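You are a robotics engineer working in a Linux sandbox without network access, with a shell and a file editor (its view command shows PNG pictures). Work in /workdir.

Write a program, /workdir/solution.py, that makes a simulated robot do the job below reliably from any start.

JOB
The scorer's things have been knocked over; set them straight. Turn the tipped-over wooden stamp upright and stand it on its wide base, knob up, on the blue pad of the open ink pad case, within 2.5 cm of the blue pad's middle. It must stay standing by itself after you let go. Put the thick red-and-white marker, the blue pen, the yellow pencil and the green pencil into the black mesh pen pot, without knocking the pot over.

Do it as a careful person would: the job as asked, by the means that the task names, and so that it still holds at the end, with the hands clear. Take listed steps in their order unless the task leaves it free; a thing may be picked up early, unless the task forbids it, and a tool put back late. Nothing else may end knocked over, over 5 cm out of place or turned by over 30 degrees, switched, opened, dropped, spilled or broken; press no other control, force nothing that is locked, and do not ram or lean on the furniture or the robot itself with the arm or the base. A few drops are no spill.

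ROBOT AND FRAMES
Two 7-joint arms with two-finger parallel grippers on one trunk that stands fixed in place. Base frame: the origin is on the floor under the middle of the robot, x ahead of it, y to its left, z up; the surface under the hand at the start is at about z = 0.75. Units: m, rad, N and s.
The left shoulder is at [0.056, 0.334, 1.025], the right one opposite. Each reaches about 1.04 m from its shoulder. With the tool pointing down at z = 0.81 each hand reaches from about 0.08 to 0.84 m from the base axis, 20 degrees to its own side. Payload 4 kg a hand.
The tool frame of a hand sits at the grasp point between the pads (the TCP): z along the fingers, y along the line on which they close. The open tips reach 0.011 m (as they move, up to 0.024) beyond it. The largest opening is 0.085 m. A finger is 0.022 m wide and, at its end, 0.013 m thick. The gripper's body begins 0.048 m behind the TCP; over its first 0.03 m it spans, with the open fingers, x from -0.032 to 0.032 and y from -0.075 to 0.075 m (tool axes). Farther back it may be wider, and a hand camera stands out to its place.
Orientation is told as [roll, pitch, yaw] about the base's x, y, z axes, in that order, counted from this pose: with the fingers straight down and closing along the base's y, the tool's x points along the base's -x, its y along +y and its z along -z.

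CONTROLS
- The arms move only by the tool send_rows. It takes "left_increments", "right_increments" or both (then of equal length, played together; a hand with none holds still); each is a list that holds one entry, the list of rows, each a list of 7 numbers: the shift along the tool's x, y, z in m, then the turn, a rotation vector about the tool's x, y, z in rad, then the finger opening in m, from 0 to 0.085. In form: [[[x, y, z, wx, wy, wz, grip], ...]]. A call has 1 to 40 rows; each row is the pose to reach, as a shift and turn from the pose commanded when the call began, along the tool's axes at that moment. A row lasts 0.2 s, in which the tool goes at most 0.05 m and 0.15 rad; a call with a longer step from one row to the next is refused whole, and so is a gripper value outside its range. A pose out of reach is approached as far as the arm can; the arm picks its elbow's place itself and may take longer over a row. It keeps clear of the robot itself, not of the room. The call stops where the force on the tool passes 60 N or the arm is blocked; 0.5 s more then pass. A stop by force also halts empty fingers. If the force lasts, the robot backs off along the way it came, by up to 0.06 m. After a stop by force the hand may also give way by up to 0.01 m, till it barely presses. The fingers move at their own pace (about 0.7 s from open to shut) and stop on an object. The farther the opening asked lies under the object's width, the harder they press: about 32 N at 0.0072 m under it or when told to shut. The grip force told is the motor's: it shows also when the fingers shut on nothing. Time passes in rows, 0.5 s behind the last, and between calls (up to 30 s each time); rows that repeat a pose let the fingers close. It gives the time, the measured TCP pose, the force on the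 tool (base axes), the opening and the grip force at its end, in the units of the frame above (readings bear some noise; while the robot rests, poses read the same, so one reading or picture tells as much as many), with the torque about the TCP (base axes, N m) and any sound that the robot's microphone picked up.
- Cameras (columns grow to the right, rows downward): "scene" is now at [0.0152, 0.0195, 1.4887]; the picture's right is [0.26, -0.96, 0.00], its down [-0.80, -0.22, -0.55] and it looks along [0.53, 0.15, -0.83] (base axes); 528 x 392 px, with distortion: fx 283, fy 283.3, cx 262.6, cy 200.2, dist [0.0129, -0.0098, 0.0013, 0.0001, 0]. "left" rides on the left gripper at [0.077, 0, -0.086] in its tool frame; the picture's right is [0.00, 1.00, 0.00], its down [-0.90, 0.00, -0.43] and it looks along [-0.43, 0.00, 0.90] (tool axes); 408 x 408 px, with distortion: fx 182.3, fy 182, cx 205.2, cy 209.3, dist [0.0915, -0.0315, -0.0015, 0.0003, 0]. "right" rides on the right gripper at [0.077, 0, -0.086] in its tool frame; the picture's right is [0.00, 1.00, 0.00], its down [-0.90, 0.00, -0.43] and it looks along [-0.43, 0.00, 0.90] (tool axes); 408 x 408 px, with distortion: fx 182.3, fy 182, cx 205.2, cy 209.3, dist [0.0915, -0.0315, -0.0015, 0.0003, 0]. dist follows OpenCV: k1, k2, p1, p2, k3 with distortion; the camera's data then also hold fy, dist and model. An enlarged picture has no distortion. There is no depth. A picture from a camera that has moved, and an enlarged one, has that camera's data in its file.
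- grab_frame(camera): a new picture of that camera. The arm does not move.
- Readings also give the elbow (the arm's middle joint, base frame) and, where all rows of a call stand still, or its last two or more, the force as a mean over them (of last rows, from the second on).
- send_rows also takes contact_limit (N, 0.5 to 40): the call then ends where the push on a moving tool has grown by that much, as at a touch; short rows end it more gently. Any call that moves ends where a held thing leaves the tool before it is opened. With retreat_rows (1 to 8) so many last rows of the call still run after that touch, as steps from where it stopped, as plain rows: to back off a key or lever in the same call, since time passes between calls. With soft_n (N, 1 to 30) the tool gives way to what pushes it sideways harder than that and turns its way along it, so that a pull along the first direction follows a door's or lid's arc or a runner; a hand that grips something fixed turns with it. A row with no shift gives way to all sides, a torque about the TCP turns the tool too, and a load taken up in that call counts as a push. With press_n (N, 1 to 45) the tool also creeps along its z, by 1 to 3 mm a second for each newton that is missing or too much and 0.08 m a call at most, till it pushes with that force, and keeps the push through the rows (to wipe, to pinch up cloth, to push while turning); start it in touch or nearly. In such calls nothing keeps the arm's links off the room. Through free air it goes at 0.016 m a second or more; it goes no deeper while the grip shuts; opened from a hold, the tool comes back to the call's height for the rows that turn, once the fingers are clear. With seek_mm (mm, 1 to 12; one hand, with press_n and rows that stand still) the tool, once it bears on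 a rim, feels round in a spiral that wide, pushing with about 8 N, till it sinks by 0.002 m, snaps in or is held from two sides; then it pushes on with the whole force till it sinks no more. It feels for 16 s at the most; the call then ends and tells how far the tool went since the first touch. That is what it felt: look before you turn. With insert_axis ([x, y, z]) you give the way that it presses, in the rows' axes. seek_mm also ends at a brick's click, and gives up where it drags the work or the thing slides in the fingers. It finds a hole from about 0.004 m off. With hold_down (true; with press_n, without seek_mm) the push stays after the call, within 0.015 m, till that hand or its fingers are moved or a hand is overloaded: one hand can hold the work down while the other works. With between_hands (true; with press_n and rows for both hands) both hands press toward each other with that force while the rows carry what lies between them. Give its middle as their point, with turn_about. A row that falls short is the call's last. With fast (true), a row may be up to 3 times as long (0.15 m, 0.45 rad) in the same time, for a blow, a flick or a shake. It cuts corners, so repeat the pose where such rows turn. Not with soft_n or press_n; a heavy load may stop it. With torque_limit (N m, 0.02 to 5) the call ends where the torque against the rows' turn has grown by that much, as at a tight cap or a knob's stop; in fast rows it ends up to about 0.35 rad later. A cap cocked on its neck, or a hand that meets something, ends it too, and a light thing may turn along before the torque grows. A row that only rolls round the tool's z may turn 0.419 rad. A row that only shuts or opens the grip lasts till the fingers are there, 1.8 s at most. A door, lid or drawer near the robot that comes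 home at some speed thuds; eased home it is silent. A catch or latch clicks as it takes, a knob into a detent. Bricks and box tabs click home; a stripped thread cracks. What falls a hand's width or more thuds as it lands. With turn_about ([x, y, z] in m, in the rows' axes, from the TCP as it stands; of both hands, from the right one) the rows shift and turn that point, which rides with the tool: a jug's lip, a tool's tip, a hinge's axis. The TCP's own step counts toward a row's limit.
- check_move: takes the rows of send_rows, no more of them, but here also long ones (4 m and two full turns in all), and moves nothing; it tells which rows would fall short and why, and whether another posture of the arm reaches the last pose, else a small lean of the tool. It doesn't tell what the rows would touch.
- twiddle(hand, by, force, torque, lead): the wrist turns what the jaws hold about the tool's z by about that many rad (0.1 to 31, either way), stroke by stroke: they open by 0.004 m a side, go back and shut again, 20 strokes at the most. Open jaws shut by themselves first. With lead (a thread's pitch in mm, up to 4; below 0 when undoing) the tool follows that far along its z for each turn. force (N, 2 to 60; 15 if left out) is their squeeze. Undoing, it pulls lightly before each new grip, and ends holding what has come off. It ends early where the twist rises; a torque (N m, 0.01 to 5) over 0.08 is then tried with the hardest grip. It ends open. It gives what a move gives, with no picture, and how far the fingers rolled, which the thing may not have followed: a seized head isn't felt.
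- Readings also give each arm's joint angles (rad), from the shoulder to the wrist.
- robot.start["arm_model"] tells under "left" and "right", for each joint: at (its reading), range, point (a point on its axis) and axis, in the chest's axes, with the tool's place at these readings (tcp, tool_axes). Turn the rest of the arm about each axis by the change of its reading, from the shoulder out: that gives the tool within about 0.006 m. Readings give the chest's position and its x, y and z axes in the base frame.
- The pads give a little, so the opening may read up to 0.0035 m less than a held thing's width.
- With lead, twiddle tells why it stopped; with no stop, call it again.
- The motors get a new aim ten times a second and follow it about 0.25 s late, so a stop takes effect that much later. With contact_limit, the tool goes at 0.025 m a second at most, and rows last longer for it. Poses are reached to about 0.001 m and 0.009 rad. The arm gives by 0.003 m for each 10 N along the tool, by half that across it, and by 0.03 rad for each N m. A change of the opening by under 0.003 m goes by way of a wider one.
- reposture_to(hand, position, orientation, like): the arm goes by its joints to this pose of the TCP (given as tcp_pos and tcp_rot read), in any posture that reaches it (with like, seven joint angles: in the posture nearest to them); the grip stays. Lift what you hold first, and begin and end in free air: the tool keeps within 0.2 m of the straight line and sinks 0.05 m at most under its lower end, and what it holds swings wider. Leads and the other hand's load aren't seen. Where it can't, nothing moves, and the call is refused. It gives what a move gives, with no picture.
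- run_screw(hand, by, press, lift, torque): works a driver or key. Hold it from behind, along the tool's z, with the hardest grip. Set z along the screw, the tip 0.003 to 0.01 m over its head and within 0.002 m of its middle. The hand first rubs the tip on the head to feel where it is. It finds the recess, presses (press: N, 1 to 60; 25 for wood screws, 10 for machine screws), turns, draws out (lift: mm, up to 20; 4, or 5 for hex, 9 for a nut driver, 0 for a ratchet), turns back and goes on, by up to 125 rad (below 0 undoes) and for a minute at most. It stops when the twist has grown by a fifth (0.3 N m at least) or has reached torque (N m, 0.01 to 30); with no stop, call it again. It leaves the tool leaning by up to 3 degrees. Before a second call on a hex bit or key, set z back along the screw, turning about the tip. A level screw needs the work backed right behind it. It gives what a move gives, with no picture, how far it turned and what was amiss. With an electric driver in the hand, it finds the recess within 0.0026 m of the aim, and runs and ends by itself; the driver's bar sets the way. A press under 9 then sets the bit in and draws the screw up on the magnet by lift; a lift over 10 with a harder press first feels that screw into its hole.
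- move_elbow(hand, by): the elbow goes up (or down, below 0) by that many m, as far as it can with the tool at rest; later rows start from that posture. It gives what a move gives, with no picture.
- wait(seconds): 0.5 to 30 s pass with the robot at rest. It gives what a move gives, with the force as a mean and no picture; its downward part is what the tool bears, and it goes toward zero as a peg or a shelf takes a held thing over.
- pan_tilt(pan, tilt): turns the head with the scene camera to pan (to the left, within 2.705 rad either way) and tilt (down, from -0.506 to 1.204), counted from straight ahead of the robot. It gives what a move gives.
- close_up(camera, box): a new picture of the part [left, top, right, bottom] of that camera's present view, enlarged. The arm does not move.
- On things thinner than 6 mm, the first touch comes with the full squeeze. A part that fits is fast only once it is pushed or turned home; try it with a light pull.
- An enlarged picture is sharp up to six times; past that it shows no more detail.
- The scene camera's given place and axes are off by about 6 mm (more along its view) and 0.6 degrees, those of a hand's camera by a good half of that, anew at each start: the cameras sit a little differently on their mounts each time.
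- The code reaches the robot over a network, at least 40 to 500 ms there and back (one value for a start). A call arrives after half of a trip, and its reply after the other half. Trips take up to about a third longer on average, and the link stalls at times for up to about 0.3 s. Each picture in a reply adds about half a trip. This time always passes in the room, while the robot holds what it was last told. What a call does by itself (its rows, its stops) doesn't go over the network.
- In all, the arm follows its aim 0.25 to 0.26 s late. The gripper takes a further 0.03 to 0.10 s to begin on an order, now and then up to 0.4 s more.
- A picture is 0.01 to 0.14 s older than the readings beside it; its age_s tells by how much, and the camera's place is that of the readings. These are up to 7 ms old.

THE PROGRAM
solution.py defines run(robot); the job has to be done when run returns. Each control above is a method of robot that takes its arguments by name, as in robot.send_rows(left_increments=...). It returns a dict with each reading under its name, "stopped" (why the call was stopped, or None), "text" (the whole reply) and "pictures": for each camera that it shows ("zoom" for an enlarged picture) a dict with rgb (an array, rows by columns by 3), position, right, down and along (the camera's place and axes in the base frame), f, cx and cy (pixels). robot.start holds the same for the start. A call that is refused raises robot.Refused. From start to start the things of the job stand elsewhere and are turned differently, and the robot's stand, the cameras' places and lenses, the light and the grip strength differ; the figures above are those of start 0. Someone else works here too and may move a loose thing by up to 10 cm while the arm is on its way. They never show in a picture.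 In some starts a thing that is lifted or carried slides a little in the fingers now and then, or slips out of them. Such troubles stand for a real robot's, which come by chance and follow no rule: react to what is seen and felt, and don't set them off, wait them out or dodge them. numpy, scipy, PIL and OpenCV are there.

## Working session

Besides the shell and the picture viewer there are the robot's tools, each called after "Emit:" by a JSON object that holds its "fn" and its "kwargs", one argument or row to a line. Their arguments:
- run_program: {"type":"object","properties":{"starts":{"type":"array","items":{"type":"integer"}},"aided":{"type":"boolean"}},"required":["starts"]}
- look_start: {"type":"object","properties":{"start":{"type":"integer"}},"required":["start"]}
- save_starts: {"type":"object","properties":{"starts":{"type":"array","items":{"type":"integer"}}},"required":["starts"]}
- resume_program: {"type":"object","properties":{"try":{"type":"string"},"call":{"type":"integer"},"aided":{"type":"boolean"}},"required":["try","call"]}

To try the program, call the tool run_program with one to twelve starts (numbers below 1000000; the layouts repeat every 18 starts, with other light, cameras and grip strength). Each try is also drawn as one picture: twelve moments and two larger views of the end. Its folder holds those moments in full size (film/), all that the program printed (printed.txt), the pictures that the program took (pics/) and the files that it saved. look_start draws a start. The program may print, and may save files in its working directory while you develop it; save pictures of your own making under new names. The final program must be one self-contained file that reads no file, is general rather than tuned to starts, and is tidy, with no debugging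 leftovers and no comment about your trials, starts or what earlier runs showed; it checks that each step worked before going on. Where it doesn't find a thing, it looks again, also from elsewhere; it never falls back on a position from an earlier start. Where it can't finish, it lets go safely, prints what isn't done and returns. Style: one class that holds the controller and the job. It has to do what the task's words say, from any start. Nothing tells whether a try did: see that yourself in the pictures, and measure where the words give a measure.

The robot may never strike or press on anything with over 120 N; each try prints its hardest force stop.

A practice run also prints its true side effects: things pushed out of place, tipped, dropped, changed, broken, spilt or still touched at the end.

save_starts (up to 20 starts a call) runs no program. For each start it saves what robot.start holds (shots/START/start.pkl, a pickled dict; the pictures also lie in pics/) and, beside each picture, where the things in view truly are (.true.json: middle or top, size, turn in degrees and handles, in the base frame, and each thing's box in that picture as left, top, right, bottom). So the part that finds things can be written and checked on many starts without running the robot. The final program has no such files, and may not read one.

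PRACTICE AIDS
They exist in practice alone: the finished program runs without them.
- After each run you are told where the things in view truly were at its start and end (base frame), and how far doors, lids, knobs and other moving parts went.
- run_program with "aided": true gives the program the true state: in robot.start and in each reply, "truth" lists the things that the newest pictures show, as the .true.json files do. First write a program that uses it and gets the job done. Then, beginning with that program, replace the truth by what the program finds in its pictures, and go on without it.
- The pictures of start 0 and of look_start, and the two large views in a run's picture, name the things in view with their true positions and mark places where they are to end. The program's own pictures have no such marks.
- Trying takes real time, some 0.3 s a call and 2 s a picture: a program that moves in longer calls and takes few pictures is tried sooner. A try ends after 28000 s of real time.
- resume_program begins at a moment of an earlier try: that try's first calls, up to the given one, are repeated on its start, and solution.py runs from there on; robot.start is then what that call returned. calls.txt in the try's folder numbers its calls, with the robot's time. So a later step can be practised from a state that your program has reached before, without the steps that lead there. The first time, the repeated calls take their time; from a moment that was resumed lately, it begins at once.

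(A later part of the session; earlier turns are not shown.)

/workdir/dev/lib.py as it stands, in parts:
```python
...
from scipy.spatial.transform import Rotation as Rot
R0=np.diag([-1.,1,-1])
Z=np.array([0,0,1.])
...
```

Emit:
{"fn": "run_program", "kwargs": {
  "starts": [0,1,2,3,4,5,6,7,8],
  "aided": true
}}

```text
start 0: the program ran to its end; ended at 11 s after 14 calls; force stops 0; side effects: none; picture: runs/003_start0/film.png
truly, at the start (base frame, m): rubber stamp middle [0.546, 0.219, 0.766], turned 9.0 degrees; ink pad top [0.499, 0.173, 0.764], turned 100.0 degrees; marker pen middle [0.609, 0.703, 0.759], turned -171.0 degrees; pen pot middle [0.5, -0.107, 0.799], turned 94.0 degrees; pen middle [0.43, 0.348, 0.755], turned 80.0 degrees; pencil middle [0.532, -0.298, 0.754], turned -165.0 degrees; pencil middle [0.401, -0.142, 0.754], turned 115.0 degrees; dial middle [0.535, 0.301, 0.798], turned to 0.0 degrees (shut 0.0, open 355.0); kitchen timer middle [0.535, 0.301, 0.767], turned -91.0 degrees; ink pad middle [0.463, 0.167, 0.758], turned 100.0 degrees; top brick middle [0.725, 0.214, 0.787], turned -92.0 degrees; middle brick middle [0.725, 0.214, 0.777], turned -92.0 degrees; lower brick middle [0.725, 0.214, 0.768], turned -92.0 degrees; block middle [0.717, 0.214, 0.758], turned -92.0 degrees; disc middle [0.728, 0.274, 0.756], turned -40.0 degrees
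truly, at the end (base frame, m): rubber stamp middle [0.546, 0.219, 0.766], turned 9.0 degrees; ink pad top [0.499, 0.173, 0.764], turned 100.0 degrees; marker pen middle [0.609, 0.703, 0.759], turned -171.0 degrees; pen pot middle [0.5, -0.107, 0.799], turned 94.0 degrees; pen middle [0.43, 0.348, 0.755], turned 80.0 degrees; pencil middle [0.532, -0.298, 0.754], turned -165.0 degrees; pencil middle [0.401, -0.142, 0.754], turned 115.0 degrees; dial middle [0.535, 0.301, 0.798], turned to 0.0 degrees (shut 0.0, open 355.0); read key middle [0.749, -0.094, 0.782], slid to -0.0 (shut 0.0, open 0.002); hint key middle [0.749, -0.128, 0.781], slid to -0.0 (shut 0.0, open 0.002); new key middle [0.749, -0.162, 0.781], slid to -0.0 (shut 0.0, open 0.002); save key middle [0.749, -0.196, 0.781], slid to -0.0 (shut 0.0, open 0.002); key box middle [0.745, -0.17, 0.765], turned -90.0 degrees; level dial middle [0.747, -0.24, 0.788], turned to 0.0 degrees (shut 0.0, open 70.0); kitchen timer middle [0.535, 0.301, 0.767], turned -91.0 degrees; ink pad middle [0.463, 0.167, 0.758], turned 100.0 degrees
truly, parts that move: dial turns from 0 (shut) to 355 (open) degrees: 0 at the start, 0 to 0 on the way, 0 at the end; level dial turns from 0 (shut) to 70 (open) degrees: 0 at the start, 0 to 0 on the way, 0 at the end; save key slides from 0 (shut) to 2 (open) mm: -0 at the start, -0 to -0 on the way, -0 at the end; new key slides from 0 (shut) to 2 (open) mm: -0 at the start, -0 to -0 on the way, -0 at the end; hint key slides from 0 (shut) to 2 (open) mm: -0 at the start, -0 to -0 on the way, -0 at the end; read key slides from 0 (shut) to 2 (open) mm: -0 at the start, -0 to -0 on the way, -0 at the end
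   2.1 right at [ 0.4482 -0.2023  1.1002] err mm [-1.8 -2.3  0.2] deg 0.2 q [0.391, 0.227, 0.101, 1.424, -0.024, 1.492, 2.85] elb [0.1506, -0.2968, 1.4351] F [-0.5, 0.6, -0.3] w 0.0852 0.1 []
   3.2 left at [0.4513 0.4012 1.102 ] err mm [1.3 1.2 2. ] deg 0.3 q [-1.016, 0.728, -1.714, 1.422, 0.735, 1.773, 2.58] elb [0.1943, 0.5714, 1.3424] F [0.1, -1.1, 0.2] w 0.0852 0.1 []
   6.4 left at [0.5447 0.1901 0.9493] err mm [-1.3  1.1 -0.7] deg 0.3 q [-0.337, 0.929, -1.339, 1.417, 0.902, 1.485, 2.169] elb [0.369, 0.4504, 1.2826] F [-0.3, -0.1, -0.2] w 0.0852 0.0 []
   9.2 left at [0.4513 0.3981 1.0983] err mm [ 1.3 -1.9 -1.7] deg 0.2 q [-1.004, 0.73, -1.71, 1.433, 0.74, 1.772, 2.564] elb [0.1981, 0.5702, 1.3428] F [0.7, 0.0, -0.8] w 0.0852 0.1 []
  10.6 right at [ 0.5023 -0.1046  1.0004] err mm [2.3 2.4 0.4] deg 0.2 q [0.518, 0.482, 0.08, 1.372, -0.037, 1.292, 2.704] elb [0.2295, -0.2367, 1.4] F [-0.2, 0.3, -0.6] w 0.0852 0.1 []

start 1: the program ran to its end; ended at 19 s after 14 calls; force stops 0; side effects: none; picture: runs/003_start1/film.png
truly, at the start (base frame, m): rubber stamp middle [0.6, 0.16, 0.766], turned 20.0 degrees; ink pad top [0.515, 0.127, 0.764], turned -176.0 degrees; marker pen middle [0.495, 0.443, 0.759], turned -113.0 degrees; pen pot middle [0.642, -0.192, 0.799], turned -30.0 degrees; pen middle [0.634, 0.638, 0.755], turned -46.0 degrees; pencil middle [0.648, -0.3, 0.754], turned -13.0 degrees; pencil middle [0.541, -0.355, 0.754], turned 89.0 degrees; dial middle [0.585, 0.251, 0.798], turned to 0.0 degrees (shut 0.0, open 355.0); kitchen timer middle [0.585, 0.251, 0.767], turned -91.0 degrees; ink pad middle [0.517, 0.091, 0.758], turned -176.0 degrees; camera shutter middle [0.823, 0.141, 1.225], slid to 0.022 (shut 0.0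, open 0.022); top brick middle [0.775, 0.164, 0.787], turned -92.0 degrees; middle brick middle [0.775, 0.164, 0.777], turned -92.0 degrees; lower brick middle [0.775, 0.164, 0.768], turned -92.0 degrees; block middle [0.767, 0.164, 0.758], turned -92.0 degrees; disc middle [0.778, 0.224, 0.756], turned -40.0 degrees
truly, at the end (base frame, m): rubber stamp middle [0.6, 0.16, 0.766], turned 20.0 degrees; ink pad top [0.515, 0.127, 0.764], turned -176.0 degrees; marker pen middle [0.495, 0.443, 0.759], turned -113.0 degrees; pen pot middle [0.642, -0.192, 0.799], turned -30.0 degrees; pen middle [0.634, 0.638, 0.755], turned -46.0 degrees; pencil middle [0.648, -0.3, 0.754], turned -13.0 degrees; pencil middle [0.541, -0.355, 0.754], turned 89.0 degrees; hint key middle [0.799, -0.178, 0.781], slid to -0.0 (shut 0.0, open 0.002); new key middle [0.799, -0.212, 0.781], slid to -0.0 (shut 0.0, open 0.002); read key middle [0.799, -0.144, 0.782], slid to -0.0 (shut 0.0, open 0.002); save key middle [0.799, -0.246, 0.781], slid to -0.0 (shut 0.0, open 0.002); level dial middle [0.797, -0.29, 0.788], turned to 0.0 degrees (shut 0.0, open 70.0); key box middle [0.795, -0.22, 0.765], turned -90.0 degrees; disc middle [0.755, -0.39, 0.757], turned -70.0 degrees; camera lead middle [0.959, -0.126, 1.079]; dial middle [0.585, 0.251, 0.798], turned to 0.0 degrees (shut 0.0, open 355.0)
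truly, parts that move: dial turns from 0 (shut) to 355 (open) degrees: 0 at the start, 0 to 0 on the way, 0 at the end; camera shutter slides from 0 (shut) to 22 (open) mm: 22 at the start, 22 to 22 on the way, 22 at the end; hint key slides from 0 (shut) to 2 (open) mm: -0 at the start, -0 to -0 on the way, -0 at the end; new key slides from 0 (shut) to 2 (open) mm: -0 at the start, -0 to -0 on the way, -0 at the end; read key slides from 0 (shut) to 2 (open) mm: -0 at the start, -0 to -0 on the way, -0 at the end; save key slides from 0 (shut) to 2 (open) mm: -0 at the start, -0 to -0 on the way, -0 at the end; level dial turns from 0 (shut) to 70 (open) degrees: 0 at the start, 0 to 0 on the way, 0 at the end
   3.4 right at [ 0.4504 -0.2013  1.0996] err mm [ 0.4 -1.3 -0.4] deg 0.2 q [0.042, 0.257, -0.367, 1.407, 0.089, 1.494, 2.738] elb [0.165, -0.3309, 1.4307] F [-0.8, -0.2, -0.1] w 0.0851 0.0 []
   5.5 left at [0.4509 0.3991 1.1005] err mm [ 0.9 -0.9  0.5] deg 0.2 q [-0.843, 0.314, -0.925, 1.436, 0.248, 1.511, 3.072] elb [0.1412, 0.4307, 1.426] F [-0.3, 0.0, 0.8] w 0.0852 0.2 []
  11.5 left at [0.5989 0.135  0.948 ] err mm [-1.1  5.  -2. ] deg 0.0 q [0.007, 0.815, -0.744, 1.138, 0.527, 1.372, 2.457] elb [0.3611, 0.3345, 1.3186] F [0.1, 0.1, 0.1] w 0.0852 0.0 []
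  15.6 left at [0.4508 0.3955 1.1027] err mm [ 0.8 -4.5  2.7] deg 0.0 q [-0.827, 0.312, -0.916, 1.431, 0.246, 1.52, 3.063] elb [0.1403, 0.4276, 1.426] F [0.3, 0.0, -0.4] w 0.0852 0.1 []
  17.7 right at [ 0.6415 -0.194   0.9998] err mm [-0.5 -2.  -0.2] deg 0.2 q [0.099, 0.768, -0.318, 0.897, 0.216, 1.506, 2.796] elb [0.3489, -0.3074, 1.3305] F [1.1, -0.1, 0.6] w 0.0851 0.0 []

start 2: the program ran to its end; ended at 16 s after 14 calls; force stops 0; side effects: none; picture: runs/003_start2/film.png
truly, at the start (base frame, m): rubber stamp middle [0.6, 0.218, 0.769], turned 29.0 degrees; ink pad top [0.641, 0.123, 0.766], turned 24.0 degrees; marker pen middle [0.54, 0.689, 0.759], turned 130.0 degrees; pen pot middle [0.533, -0.095, 0.799], turned 71.0 degrees; pen middle [0.604, 0.492, 0.755], turned 10.0 degrees; pencil middle [0.622, -0.26, 0.754], turned 34.0 degrees; pencil middle [0.432, -0.18, 0.754], turned -96.0 degrees; dial middle [0.585, 0.3, 0.798], turned to 0.0 degrees (shut 0.0, open 355.0); kitchen timer middle [0.585, 0.3, 0.767], turned -90.0 degrees; ink pad middle [0.626, 0.156, 0.76], turned 24.0 degrees
truly, at the end (base frame, m): rubber stamp middle [0.6, 0.218, 0.769], turned 29.0 degrees; ink pad top [0.641, 0.123, 0.766], turned 24.0 degrees; marker pen middle [0.54, 0.689, 0.759], turned 130.0 degrees; pen pot middle [0.533, -0.095, 0.799], turned 71.0 degrees; pen middle [0.604, 0.492, 0.755], turned 10.0 degrees; pencil middle [0.622, -0.26, 0.754], turned 34.0 degrees; pencil middle [0.432, -0.18, 0.754], turned -96.0 degrees; read key middle [0.799, -0.094, 0.782], slid to -0.0 (shut 0.0, open 0.002); dial middle [0.585, 0.3, 0.798], turned to 0.0 degrees (shut 0.0, open 355.0); hint key middle [0.799, -0.128, 0.781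], slid to -0.0 (shut 0.0, open 0.002); new key middle [0.799, -0.162, 0.781], slid to -0.0 (shut 0.0, open 0.002); ink pad middle [0.626, 0.156, 0.76], turned 24.0 degrees; save key middle [0.799, -0.196, 0.781], slid to -0.0 (shut 0.0, open 0.002); key box middle [0.795, -0.17, 0.765], turned -90.0 degrees; level dial middle [0.797, -0.24, 0.788], turned to 0.0 degrees (shut 0.0, open 70.0); kitchen timer middle [0.585, 0.3, 0.767], turned -90.0 degrees
truly, parts that move: dial turns from 0 (shut) to 355 (open) degrees: 0 at the start, 0 to 0 on the way, 0 at the end; read key slides from 0 (shut) to 2 (open) mm: -0 at the start, -0 to -0 on the way, -0 at the end; hint key slides from 0 (shut) to 2 (open) mm: -0 at the start, -0 to -0 on the way, -0 at the end; new key slides from 0 (shut) to 2 (open) mm: -0 at the start, -0 to -0 on the way, -0 at the end; save key slides from 0 (shut) to 2 (open) mm: -0 at the start, -0 to -0 on the way, -0 at the end; level dial turns from 0 (shut) to 70 (open) degrees: 0 at the start, 0 to 0 on the way, 0 at the end
   3.1 right at [ 0.4506 -0.2014  1.1022] err mm [ 0.6 -1.4  2.2] deg 0.3 q [0.073, 0.25, -0.323, 1.401, 0.077, 1.497, 2.751] elb [0.1636, -0.3276, 1.4325] F [-0.2, -0.1, 0.2] w 0.0853 0.0 []
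   4.4 left at [0.4492 0.3992 1.0998] err mm [-0.8 -0.8 -0.2] deg 0.3 q [2.018, -0.665, 1.436, 1.491, 0.663, 1.716, 2.637] elb [0.1802, 0.554, 1.3609] F [0.4, -0.1, -0.9] w 0.0849 0.0 []
   9.9 left at [0.5988 0.191  0.9505] err mm [-1.2  3.   0.5] deg 0.2 q [2.824, -0.958, 1.874, 1.255, 0.901, 1.517, 2.318] elb [0.3855, 0.4215, 1.2748] F [0.4, -0.6, 0.0] w 0.0849 0.1 []
  13.0 left at [0.4519 0.3993 1.1008] err mm [ 1.9 -0.7  0.8] deg 0.2 q [2.026, -0.658, 1.45, 1.484, 0.661, 1.712, 2.644] elb [0.1796, 0.5518, 1.3601] F [-0.7, -0.5, -0.4] w 0.0849 0.1 []
  15.7 right at [ 0.5332 -0.0955  0.9996] err mm [ 0.2 -0.5 -0.4] deg 0.0 q [0.276, 0.581, -0.326, 1.239, 0.182, 1.347, 2.55] elb [0.2876, -0.2754, 1.3754] F [0.0, 0.6, -0.2] w 0.0853 0.1 []

start 3: the program ran to its end; ended at 15 s after 14 calls; force stops 0; side effects: none; picture: runs/003_start3/film.png
truly, at the start (base frame, m): rubber stamp middle [0.651, 0.214, 0.766], turned 22.0 degrees; ink pad top [0.692, 0.112, 0.764], turned 83.0 degrees; marker pen middle [0.518, 0.589, 0.759], turned -45.0 degrees; pen pot middle [0.7, -0.073, 0.799], turned -5.0 degrees; pen middle [0.635, 0.694, 0.755], turned 122.0 degrees; pencil middle [0.627, -0.246, 0.754], turned -57.0 degrees; pencil middle [0.532, -0.115, 0.754], turned -73.0 degrees; dial middle [0.635, 0.301, 0.798], turned to 0.0 degrees (shut 0.0, open 355.0)
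truly, at the end (base frame, m): rubber stamp middle [0.651, 0.214, 0.766], turned 22.0 degrees; ink pad top [0.692, 0.112, 0.764], turned 83.0 degrees; marker pen middle [0.518, 0.589, 0.759], turned -45.0 degrees; pen pot middle [0.7, -0.073, 0.799], turned -5.0 degrees; pen middle [0.635, 0.694, 0.755], turned 122.0 degrees; pencil middle [0.627, -0.246, 0.754], turned -57.0 degrees; pencil middle [0.532, -0.115, 0.754], turned -73.0 degrees; read key middle [0.849, -0.094, 0.782], slid to -0.0 (shut 0.0, open 0.002); hint key middle [0.849, -0.128, 0.781], slid to -0.0 (shut 0.0, open 0.002); new key middle [0.849, -0.162, 0.781], slid to -0.0 (shut 0.0, open 0.002); save key middle [0.849, -0.196, 0.781], slid to -0.0 (shut 0.0, open 0.002); key box middle [0.845, -0.17, 0.765], turned -90.0 degrees; level dial middle [0.847, -0.24, 0.788], turned to 0.0 degrees (shut 0.0, open 70.0); ink pad middle [0.656, 0.116, 0.758], turned 83.0 degrees; camera lead middle [1.009, -0.076, 1.079]; dial middle [0.635, 0.301, 0.798], turned to 0.0 degrees (shut 0.0, open 355.0)
truly, parts that move: dial turns from 0 (shut) to 355 (open) degrees: 0 at the start, 0 to 0 on the way, 0 at the end; read key slides from 0 (shut) to 2 (open) mm: -0 at the start, -0 to -0 on the way, -0 at the end; hint key slides from 0 (shut) to 2 (open) mm: -0 at the start, -0 to -0 on the way, -0 at the end; new key slides from 0 (shut) to 2 (open) mm: -0 at the start, -0 to -0 on the way, -0 at the end; save key slides from 0 (shut) to 2 (open) mm: -0 at the start, -0 to -0 on the way, -0 at the end; level dial turns from 0 (shut) to 70 (open) degrees: 0 at the start, 0 to 0 on the way, 0 at the end
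   3.1 right at [ 0.4477 -0.1971  1.1001] err mm [-2.3  2.9  0.1] deg 0.0 q [0.391, 0.23, 0.084, 1.421, -0.019, 1.492, 2.833] elb [0.1522, -0.2991, 1.4342] F [-0.3, 0.6, 0.1] w 0.085 0.1 []
   4.4 left at [0.4518 0.3978 1.099 ] err mm [ 1.8 -2.2 -1. ] deg 0.2 q [2.032, -0.665, 1.447, 1.485, 0.665, 1.716, 2.637] elb [0.1832, 0.5534, 1.3597] F [-0.1, 0.6, -0.1] w 0.0852 0.2 []
   8.0 left at [0.6483 0.1871 0.9483] err mm [-2.7  3.1 -1.7] deg 0.0 q [2.922, -1.035, 1.911, 1.018, 0.946, 1.597, 2.431] elb [0.4113, 0.3929, 1.2447] F [-0.1, 0.2, -0.1] w 0.0852 0.1 []
  10.8 left at [0.4502 0.398  1.1037] err mm [ 0.2 -2.   3.7] deg 0.2 q [2.021, -0.646, 1.454, 1.48, 0.649, 1.71, 2.653] elb [0.1779, 0.5476, 1.3639] F [-0.1, 0.0, 0.8] w 0.0852 0.1 []
  14.4 right at [ 0.6883 -0.0819  1.0056] err mm [-11.7  -8.9   5.6] deg 0.1 q [0.375, 1.148, 0.087, 0.033, -0.086, 1.958, 2.768] elb [0.4195, -0.1943, 1.1967] F [0.1, 0.8, 0.1] w 0.085 0.0 []

start 4: the program ran to its end; ended at 14 s after 14 calls; force stops 0; side effects: none; picture: runs/003_start4/film.png
truly, at the start (base frame, m): rubber stamp middle [0.65, 0.16, 0.766], turned 20.0 degrees; ink pad top [0.695, 0.038, 0.766], turned 62.0 degrees; marker pen middle [0.646, 0.624, 0.759], turned -15.0 degrees; pen pot middle [0.556, -0.147, 0.799], turned -136.0 degrees; pen middle [0.626, 0.387, 0.755], turned -17.0 degrees; pencil middle [0.73, -0.194, 0.754], turned -84.0 degrees; pencil middle [0.559, -0.321, 0.754], turned 175.0 degrees; dial middle [0.635, 0.251, 0.798], turned to 0.0 degrees (shut 0.0, open 355.0); kitchen timer middle [0.635, 0.251, 0.767], turned -91.0 degrees
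truly, at the end (base frame, m): rubber stamp middle [0.65, 0.16, 0.766], turned 20.0 degrees; ink pad top [0.695, 0.038, 0.766], turned 62.0 degrees; marker pen middle [0.646, 0.624, 0.759], turned -15.0 degrees; pen pot middle [0.556, -0.147, 0.799], turned -136.0 degrees; pen middle [0.626, 0.387, 0.755], turned -17.0 degrees; pencil middle [0.73, -0.194, 0.754], turned -84.0 degrees; pencil middle [0.559, -0.321, 0.754], turned 175.0 degrees; ink pad middle [0.663, 0.056, 0.76], turned 62.0 degrees; read key middle [0.849, -0.144, 0.782], slid to -0.0 (shut 0.0, open 0.002); hint key middle [0.849, -0.178, 0.781], slid to -0.0 (shut 0.0, open 0.002); new key middle [0.849, -0.212, 0.781], slid to -0.0 (shut 0.0, open 0.002); save key middle [0.849, -0.246, 0.781], slid to -0.0 (shut 0.0, open 0.002); key box middle [0.845, -0.22, 0.765], turned -90.0 degrees; dial middle [0.635, 0.251, 0.798], turned to 0.0 degrees (shut 0.0, open 355.0); level dial middle [0.847, -0.29, 0.788], turned to 0.0 degrees (shut 0.0, open 70.0); kitchen timer middle [0.635, 0.251, 0.767], turned -91.0 degrees
truly, parts that move: dial turns from 0 (shut) to 355 (open) degrees: 0 at the start, 0 to 0 on the way, 0 at the end; read key slides from 0 (shut) to 2 (open) mm: -0 at the start, -0 to -0 on the way, -0 at the end; hint key slides from 0 (shut) to 2 (open) mm: -0 at the start, -0 to -0 on the way, -0 at the end; new key slides from 0 (shut) to 2 (open) mm: -0 at the start, -0 to -0 on the way, -0 at the end; save key slides from 0 (shut) to 2 (open) mm: -0 at the start, -0 to -0 on the way, -0 at the end; level dial turns from 0 (shut) to 70 (open) degrees: 0 at the start, 0 to 0 on the way, 0 at the end
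   2.7 right at [ 0.4503 -0.2012  1.1006] err mm [ 0.3 -1.2  0.6] deg 0.2 q [0.367, 0.234, 0.068, 1.414, -0.017, 1.496, 2.841] elb [0.157, -0.3, 1.4349] F [-0.2, 0.5, 0.7] w 0.0853 0.0 []
   4.3 left at [0.4506 0.4002 1.1005] err mm [0.6 0.2 0.5] deg 0.2 q [-0.86, 0.323, -0.951, 1.436, 0.258, 1.513, 3.063] elb [0.138, 0.4338, 1.4269] F [-0.2, -0.7, -1.0] w 0.0851 0.1 []
   8.5 left at [0.6489 0.13   0.9495] err mm [-1.1  0.  -0.5] deg 0.2 q [0.072, 0.932, -0.726, 0.869, 0.564, 1.499, 2.536] elb [0.3948, 0.3116, 1.2803] F [0.4, -0.4, -0.6] w 0.0851 0.1 []
  11.6 left at [0.4484 0.3992 1.0975] err mm [-1.6 -0.8 -2.5] deg 0.2 q [-0.894, 0.33, -1.002, 1.452, 0.276, 1.504, 3.042] elb [0.1385, 0.4368, 1.4258] F [-0.4, -0.2, 0.2] w 0.0851 0.0 []
  13.9 right at [ 0.5571 -0.1469  0.9988] err mm [ 1.1  0.1 -1.2] deg 0.0 q [0.394, 0.56, 0.08, 1.246, -0.044, 1.337, 2.824] elb [0.2684, -0.248, 1.3828] F [-0.5, 0.0, -0.8] w 0.0853 0.1 []

start 5: the program ran to its end; ended at 13 s after 14 calls; force stops 0; side effects: none; picture: runs/003_start5/film.png
truly, at the start (base frame, m): rubber stamp middle [0.65, 0.11, 0.766], turned 20.0 degrees; ink pad top [0.702, -0.008, 0.766], turned 69.0 degrees; marker pen middle [0.546, 0.448, 0.759], turned 120.0 degrees; pen pot middle [0.593, -0.268, 0.799], turned -4.0 degrees; pen middle [0.702, 0.505, 0.756], turned -173.0 degrees; pencil middle [0.5, -0.322, 0.754], turned 99.0 degrees; pencil middle [0.653, -0.427, 0.754], turned 166.0 degrees; dial middle [0.635, 0.201, 0.798], turned to 0.0 degrees (shut 0.0, open 355.0); kitchen timer middle [0.635, 0.201, 0.767], turned -91.0 degrees
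truly, at the end (base frame, m): rubber stamp middle [0.65, 0.11, 0.766], turned 20.0 degrees; ink pad top [0.702, -0.008, 0.766], turned 69.0 degrees; marker pen middle [0.546, 0.448, 0.759], turned 120.0 degrees; pen pot middle [0.593, -0.268, 0.799], turned -4.0 degrees; pen middle [0.702, 0.505, 0.756], turned -173.0 degrees; pencil middle [0.5, -0.322, 0.754], turned 99.0 degrees; pencil middle [0.653, -0.427, 0.754], turned 166.0 degrees; new key middle [0.849, -0.262, 0.781], slid to -0.0 (shut 0.0, open 0.002); save key middle [0.849, -0.296, 0.781], slid to -0.0 (shut 0.0, open 0.002); level dial middle [0.847, -0.34, 0.788], turned to 0.0 degrees (shut 0.0, open 70.0); hint key middle [0.849, -0.228, 0.781], slid to -0.0 (shut 0.0, open 0.002); key box middle [0.845, -0.27, 0.765], turned -90.0 degrees; read key middle [0.849, -0.194, 0.782], slid to -0.0 (shut 0.0, open 0.002); disc middle [0.805, -0.44, 0.757], turned -70.0 degrees; ink pad middle [0.668, 0.005, 0.76], turned 69.0 degrees; dial middle [0.635, 0.201, 0.798], turned to 0.0 degrees (shut 0.0, open 355.0)
truly, parts that move: dial turns from 0 (shut) to 355 (open) degrees: 0 at the start, 0 to 0 on the way, 0 at the end; new key slides from 0 (shut) to 2 (open) mm: -0 at the start, -0 to -0 on the way, -0 at the end; save key slides from 0 (shut) to 2 (open) mm: -0 at the start, -0 to -0 on the way, -0 at the end; level dial turns from 0 (shut) to 70 (open) degrees: 0 at the start, 0 to 0 on the way, 0 at the end; hint key slides from 0 (shut) to 2 (open) mm: -0 at the start, -0 to -0 on the way, -0 at the end; read key slides from 0 (shut) to 2 (open) mm: -0 at the start, -0 to -0 on the way, -0 at the end
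   1.3 right at [ 0.4499 -0.1994  1.0999] err mm [-0.1  0.6 -0.1] deg 0.2 q [-0.124, 0.288, -0.611, 1.4, 0.161, 1.503, 2.665] elb [0.1743, -0.3493, 1.4306] F [-0.2, -1.1, -0.9] w 0.085 0.0 []
   4.0 left at [0.4516 0.3997 1.0997] err mm [ 1.6 -0.3 -0.3] deg 0.1 q [-0.846, 0.323, -0.939, 1.435, 0.26, 1.515, 3.06] elb [0.1381, 0.4321, 1.427] F [-0.2, -0.3, -0.3] w 0.0853 0.0 []
   8.0 left at [0.6502 0.082  0.9503] err mm [0.2 2.  0.3] deg 0.0 q [0.18, 0.977, -0.71, 0.756, 0.571, 1.548, 2.499] elb [0.4031, 0.2769, 1.2634] F [-0.3, 0.3, 0.8] w 0.0853 0.0 []
  11.6 left at [0.4476 0.3981 1.0996] err mm [-2.4 -1.9 -0.4] deg 0.0 q [-0.88, 0.325, -0.988, 1.445, 0.271, 1.515, 3.044] elb [0.1377, 0.4354, 1.4242] F [0.1, 0.0, 0.6] w 0.0853 0.0 []
  13.2 right at [ 0.5925 -0.2691  0.9992] err mm [-0.5 -1.1 -0.8] deg 0.3 q [-0.164, 0.637, -0.527, 1.197, 0.305, 1.386, 2.81] elb [0.3007, -0.3747, 1.3659] F [0.0, -0.2, 0.0] w 0.085 0.0 []

start 6: the program ran to its end; ended at 15 s after 14 calls; force stops 0; side effects: none; picture: runs/003_start6/film.png
truly, at the start (base frame, m): rubber stamp middle [0.55, 0.16, 0.766], turned 20.0 degrees; ink pad top [0.605, 0.075, 0.766], turned 174.0 degrees; marker pen middle [0.522, 0.511, 0.759], turned -101.0 degrees; pen pot middle [0.47, -0.202, 0.799], turned 77.0 degrees; pen middle [0.426, 0.32, 0.755], turned 36.0 degrees; pencil middle [0.593, -0.137, 0.754], turned -69.0 degrees; pencil middle [0.385, -0.193, 0.754], turned 85.0 degrees; dial middle [0.535, 0.251, 0.798], turned to 0.0 degrees (shut 0.0, open 355.0); kitchen timer middle [0.535, 0.251, 0.767], turned -91.0 degrees; camera shutter middle [0.773, 0.141, 1.225], slid to 0.022 (shut 0.0, open 0.022); ink pad middle [0.601, 0.039, 0.76], turned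 174.0 degrees
truly, at the end (base frame, m): rubber stamp middle [0.55, 0.16, 0.766], turned 20.0 degrees; ink pad top [0.605, 0.075, 0.766], turned 174.0 degrees; marker pen middle [0.522, 0.511, 0.759], turned -101.0 degrees; pen pot middle [0.47, -0.202, 0.799], turned 77.0 degrees; pen middle [0.426, 0.32, 0.755], turned 36.0 degrees; pencil middle [0.593, -0.137, 0.754], turned -69.0 degrees; pencil middle [0.385, -0.193, 0.754], turned 85.0 degrees; dial middle [0.535, 0.251, 0.798], turned to 0.0 degrees (shut 0.0, open 355.0); new key middle [0.749, -0.212, 0.781], slid to -0.0 (shut 0.0, open 0.002); hint key middle [0.749, -0.178, 0.781], slid to -0.0 (shut 0.0, open 0.002); save key middle [0.749, -0.246, 0.781], slid to -0.0 (shut 0.0, open 0.002); read key middle [0.749, -0.144, 0.782], slid to -0.0 (shut 0.0, open 0.002); level dial middle [0.747, -0.29, 0.788], turned to 0.0 degrees (shut 0.0, open 70.0); key box middle [0.745, -0.22, 0.765], turned -90.0 degrees; kitchen timer middle [0.535, 0.251, 0.767], turned -91.0 degrees; ink pad middle [0.601, 0.039, 0.76], turned 174.0 degrees
truly, parts that move: dial turns from 0 (shut) to 355 (open) degrees: 0 at the start, 0 to 0 on the way, 0 at the end; camera shutter slides from 0 (shut) to 22 (open) mm: 22 at the start, 22 to 22 on the way, 22 at the end; new key slides from 0 (shut) to 2 (open) mm: -0 at the start, -0 to -0 on the way, -0 at the end; hint key slides from 0 (shut) to 2 (open) mm: -0 at the start, -0 to -0 on the way, -0 at the end; save key slides from 0 (shut) to 2 (open) mm: -0 at the start, -0 to -0 on the way, -0 at the end; level dial turns from 0 (shut) to 70 (open) degrees: 0 at the start, 0 to 0 on the way, 0 at the end; read key slides from 0 (shut) to 2 (open) mm: -0 at the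 start, -0 to -0 on the way, -0 at the end
   2.7 right at [ 0.4511 -0.2021  1.1011] err mm [ 1.1 -2.1  1.1] deg 0.3 q [0.384, 0.234, 0.098, 1.412, -0.026, 1.499, 2.855] elb [0.1529, -0.2977, 1.4353] F [0.6, -0.8, -0.1] w 0.0851 0.0 []
   4.8 left at [0.4494 0.4002 1.0996] err mm [-0.6  0.2 -0.4] deg 0.2 q [-0.862, 0.319, -0.948, 1.44, 0.255, 1.511, 3.067] elb [0.1346, 0.4292, 1.4257] F [-0.1, -0.8, -0.1] w 0.0853 0.1 []
   9.8 left at [0.5486 0.1308 0.9509] err mm [-1.4  0.8  0.9] deg 0.0 q [-0.03, 0.723, -0.785, 1.328, 0.508, 1.293, 2.375] elb [0.3323, 0.3438, 1.3436] F [-1.2, 0.3, -0.3] w 0.0853 0.2 []
  13.4 left at [0.4509 0.4001 1.0982] err mm [ 0.9  0.1 -1.8] deg 0.0 q [-0.874, 0.335, -0.984, 1.44, 0.278, 1.513, 3.042] elb [0.1376, 0.4362, 1.4217] F [0.1, -0.3, 0.5] w 0.0853 0.0 []
  14.8 right at [ 0.47   -0.2018  1.0007] err mm [0.  0.2 0.7] deg 0.1 q [0.384, 0.33, 0.117, 1.609, -0.04, 1.208, 2.882] elb [0.1898, -0.2834, 1.4231] F [-0.6, -0.1, 0.0] w 0.0851 0.0 []

start 7: the program ran to its end; ended at 10 s after 14 calls; force stops 0; side effects: none; picture: runs/003_start7/film.png
truly, at the start (base frame, m): rubber stamp middle [0.594, 0.104, 0.772], turned 9.0 degrees; ink pad top [0.645, 0.036, 0.766], turned 128.0 degrees; marker pen middle [0.597, 0.314, 0.759], turned 124.0 degrees; pen pot middle [0.468, -0.228, 0.799], turned -69.0 degrees; pen middle [0.631, 0.49, 0.755], turned -122.0 degrees; pencil middle [0.676, -0.37, 0.754], turned 80.0 degrees; pencil middle [0.545, -0.401, 0.754], turned 53.0 degrees; dial middle [0.585, 0.201, 0.798], turned to 0.0 degrees (shut 0.0, open 355.0); kitchen timer middle [0.585, 0.201, 0.767], turned -89.0 degrees; ink pad middle [0.617, 0.014, 0.76], turned 128.0 degrees; camera shutter middle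 [0.823, 0.091, 1.225], slid to 0.022 (shut 0.0, open 0.022)
truly, at the end (base frame, m): rubber stamp middle [0.594, 0.104, 0.772], turned 9.0 degrees; ink pad top [0.645, 0.036, 0.766], turned 128.0 degrees; marker pen middle [0.597, 0.314, 0.759], turned 124.0 degrees; pen pot middle [0.468, -0.228, 0.799], turned -69.0 degrees; pen middle [0.631, 0.49, 0.755], turned -122.0 degrees; pencil middle [0.676, -0.37, 0.754], turned 80.0 degrees; pencil middle [0.545, -0.401, 0.754], turned 53.0 degrees; ink pad middle [0.617, 0.014, 0.76], turned 128.0 degrees; dial middle [0.585, 0.201, 0.798], turned to 0.0 degrees (shut 0.0, open 355.0); hint key middle [0.799, -0.228, 0.781], slid to -0.0 (shut 0.0, open 0.002); new key middle [0.799, -0.262, 0.781], slid to -0.0 (shut 0.0, open 0.002); read key middle [0.799, -0.194, 0.782], slid to -0.0 (shut 0.0, open 0.002); save key middle [0.799, -0.296, 0.781], slid to -0.0 (shut 0.0, open 0.002); key box middle [0.795, -0.27, 0.765], turned -90.0 degrees; level dial middle [0.797, -0.34, 0.788], turned to 0.0 degrees (shut 0.0, open 70.0); kitchen timer middle [0.585, 0.201, 0.767], turned -89.0 degrees
truly, parts that move: dial turns from 0 (shut) to 355 (open) degrees: 0 at the start, 0 to 0 on the way, 0 at the end; camera shutter slides from 0 (shut) to 22 (open) mm: 22 at the start, 22 to 22 on the way, 22 at the end; hint key slides from 0 (shut) to 2 (open) mm: -0 at the start, -0 to -0 on the way, -0 at the end; new key slides from 0 (shut) to 2 (open) mm: -0 at the start, -0 to -0 on the way, -0 at the end; read key slides from 0 (shut) to 2 (open) mm: -0 at the start, -0 to -0 on the way, -0 at the end; save key slides from 0 (shut) to 2 (open) mm: -0 at the start, -0 to -0 on the way, -0 at the end; level dial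 turns from 0 (shut) to 70 (open) degrees: 0 at the start, 0 to 0 on the way, 0 at the end
   1.1 right at [ 0.45   -0.1991  1.1005] err mm [0.  0.9 0.5] deg 0.2 q [-0.337, 0.375, -0.979, 1.388, 0.307, 1.539, 2.524] elb [0.1954, -0.385, 1.4194] F [0.1, -0.3, -0.1] w 0.0851 0.0 []
   3.1 left at [0.4505 0.3994 1.1012] err mm [ 0.5 -0.6  1.2] deg 0.4 q [-0.852, 0.316, -0.934, 1.435, 0.248, 1.513, 3.072] elb [0.1374, 0.4305, 1.4273] F [-0.7, -1.5, 0.2] w 0.0854 0.0 []
   6.1 left at [0.5933 0.0755 0.9451] err mm [-0.7  1.5 -4.9] deg 0.5 q [0.14, 0.864, -0.733, 1.04, 0.541, 1.419, 2.375] elb [0.3772, 0.2931, 1.3023] F [0.7, 0.4, -0.1] w 0.0854 0.1 []
   8.9 left at [0.4477 0.3981 1.1034] err mm [-2.3 -1.9  3.4] deg 0.2 q [-0.862, 0.311, -0.953, 1.438, 0.255, 1.518, 3.063] elb [0.1377, 0.4314, 1.426] F [-0.3, -0.3, 0.0] w 0.0854 0.1 []
  10.1 right at [ 0.4692 -0.2293  1.0002] err mm [ 1.2 -1.3  0.2] deg 0.1 q [-0.386, 0.466, -0.93, 1.611, 0.386, 1.264, 2.529] elb [0.2275, -0.4044, 1.4026] F [0.8, -1.1, 0.9] w 0.0851 0.1 []

start 8: the program ran to its end; ended at 18 s after 14 calls; force stops 0; side effects: none; picture: runs/003_start8/film.png
truly, at the start (base frame, m): rubber stamp middle [0.598, 0.128, 0.766], turned 22.0 degrees; ink pad top [0.589, 0.015, 0.765], turned -89.0 degrees; marker pen middle [0.637, 0.489, 0.759], turned -20.0 degrees; pen pot middle [0.638, -0.234, 0.799], turned -167.0 degrees; pen middle [0.528, 0.619, 0.755], turned 9.0 degrees; pencil middle [0.483, -0.29, 0.754], turned 88.0 degrees; pencil middle [0.614, -0.327, 0.754], turned -11.0 degrees; ink pad middle [0.625, 0.016, 0.76], turned -89.0 degrees; dial middle [0.585, 0.2, 0.798], turned to 0.0 degrees (shut 0.0, open 355.0)
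truly, at the end (base frame, m): rubber stamp middle [0.598, 0.128, 0.766], turned 22.0 degrees; ink pad top [0.589, 0.015, 0.765], turned -89.0 degrees; marker pen middle [0.637, 0.489, 0.759], turned -20.0 degrees; pen pot middle [0.638, -0.234, 0.799], turned -167.0 degrees; pen middle [0.528, 0.619, 0.755], turned 9.0 degrees; pencil middle [0.483, -0.29, 0.754], turned 88.0 degrees; pencil middle [0.614, -0.327, 0.754], turned -11.0 degrees; hint key middle [0.799, -0.228, 0.781], slid to -0.0 (shut 0.0, open 0.002); new key middle [0.799, -0.262, 0.781], slid to -0.0 (shut 0.0, open 0.002); read key middle [0.799, -0.194, 0.782], slid to -0.0 (shut 0.0, open 0.002); save key middle [0.799, -0.296, 0.781], slid to -0.0 (shut 0.0, open 0.002); key box middle [0.795, -0.27, 0.765], turned -90.0 degrees; level dial middle [0.797, -0.34, 0.788], turned to 0.0 degrees (shut 0.0, open 70.0); camera lead middle [0.959, -0.176, 1.079]; disc middle [0.755, -0.44, 0.757], turned -70.0 degrees; ink pad middle [0.625, 0.016, 0.76], turned -89.0 degrees
truly, parts that move: dial turns from 0 (shut) to 355 (open) degrees: 0 at the start, 0 to 0 on the way, 0 at the end; hint key slides from 0 (shut) to 2 (open) mm: -0 at the start, -0 to -0 on the way, -0 at the end; new key slides from 0 (shut) to 2 (open) mm: -0 at the start, -0 to -0 on the way, -0 at the end; read key slides from 0 (shut) to 2 (open) mm: -0 at the start, -0 to -0 on the way, -0 at the end; save key slides from 0 (shut) to 2 (open) mm: -0 at the start, -0 to -0 on the way, -0 at the end; level dial turns from 0 (shut) to 70 (open) degrees: 0 at the start, 0 to 0 on the way, 0 at the end
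   2.8 right at [ 0.4478 -0.2011  1.1022] err mm [-2.2 -1.1  2.2] deg 0.2 q [-0.087, 0.271, -0.55, 1.405, 0.138, 1.503, 2.686] elb [0.1675, -0.3446, 1.4306] F [0.0, 0.0, 0.7] w 0.0854 0.1 []
   5.6 left at [0.4502 0.401  1.1016] err mm [0.2 1.  1.6] deg 0.2 q [-0.871, 0.328, -0.969, 1.431, 0.267, 1.522, 3.058] elb [0.137, 0.4349, 1.4246] F [0.6, 0.1, 0.1] w 0.0852 0.0 []
  11.5 left at [0.5987 0.0998 0.9491] err mm [ 0.7  1.8 -0.9] deg 0.0 q [0.077, 0.848, -0.759, 1.073, 0.55, 1.407, 2.405] elb [0.3721, 0.3111, 1.3055] F [0.5, 0.5, 0.4] w 0.0852 0.0 []
  15.7 left at [0.4499 0.3972 1.1012] err mm [-0.1 -2.8  1.2] deg 0.0 q [-0.873, 0.332, -0.99, 1.435, 0.276, 1.522, 3.039] elb [0.1395, 0.4357, 1.4241] F [0.8, -0.6, 0.8] w 0.0852 0.0 []
  17.7 right at [ 0.6371 -0.2348  0.9978] err mm [-0.9 -0.8 -2.2] deg 0.2 q [-0.037, 0.754, -0.464, 0.967, 0.311, 1.484, 2.8] elb [0.3468, -0.3473, 1.3336] F [0.0, -0.2, 0.8] w 0.0854 0.0 []
```

```bash
cd /workdir; python3 - <<'E'
s=open('dev/lib.py').read()
s=s.replace("R0=np.diag","import builtins\ndef print(*a):\n    with open('log.txt','a') as f: builtins.print(*a,file=f)\nR0=np.diag",1)
open('dev/lib.py','w').write(s)
E
```

```text
(no output)
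```

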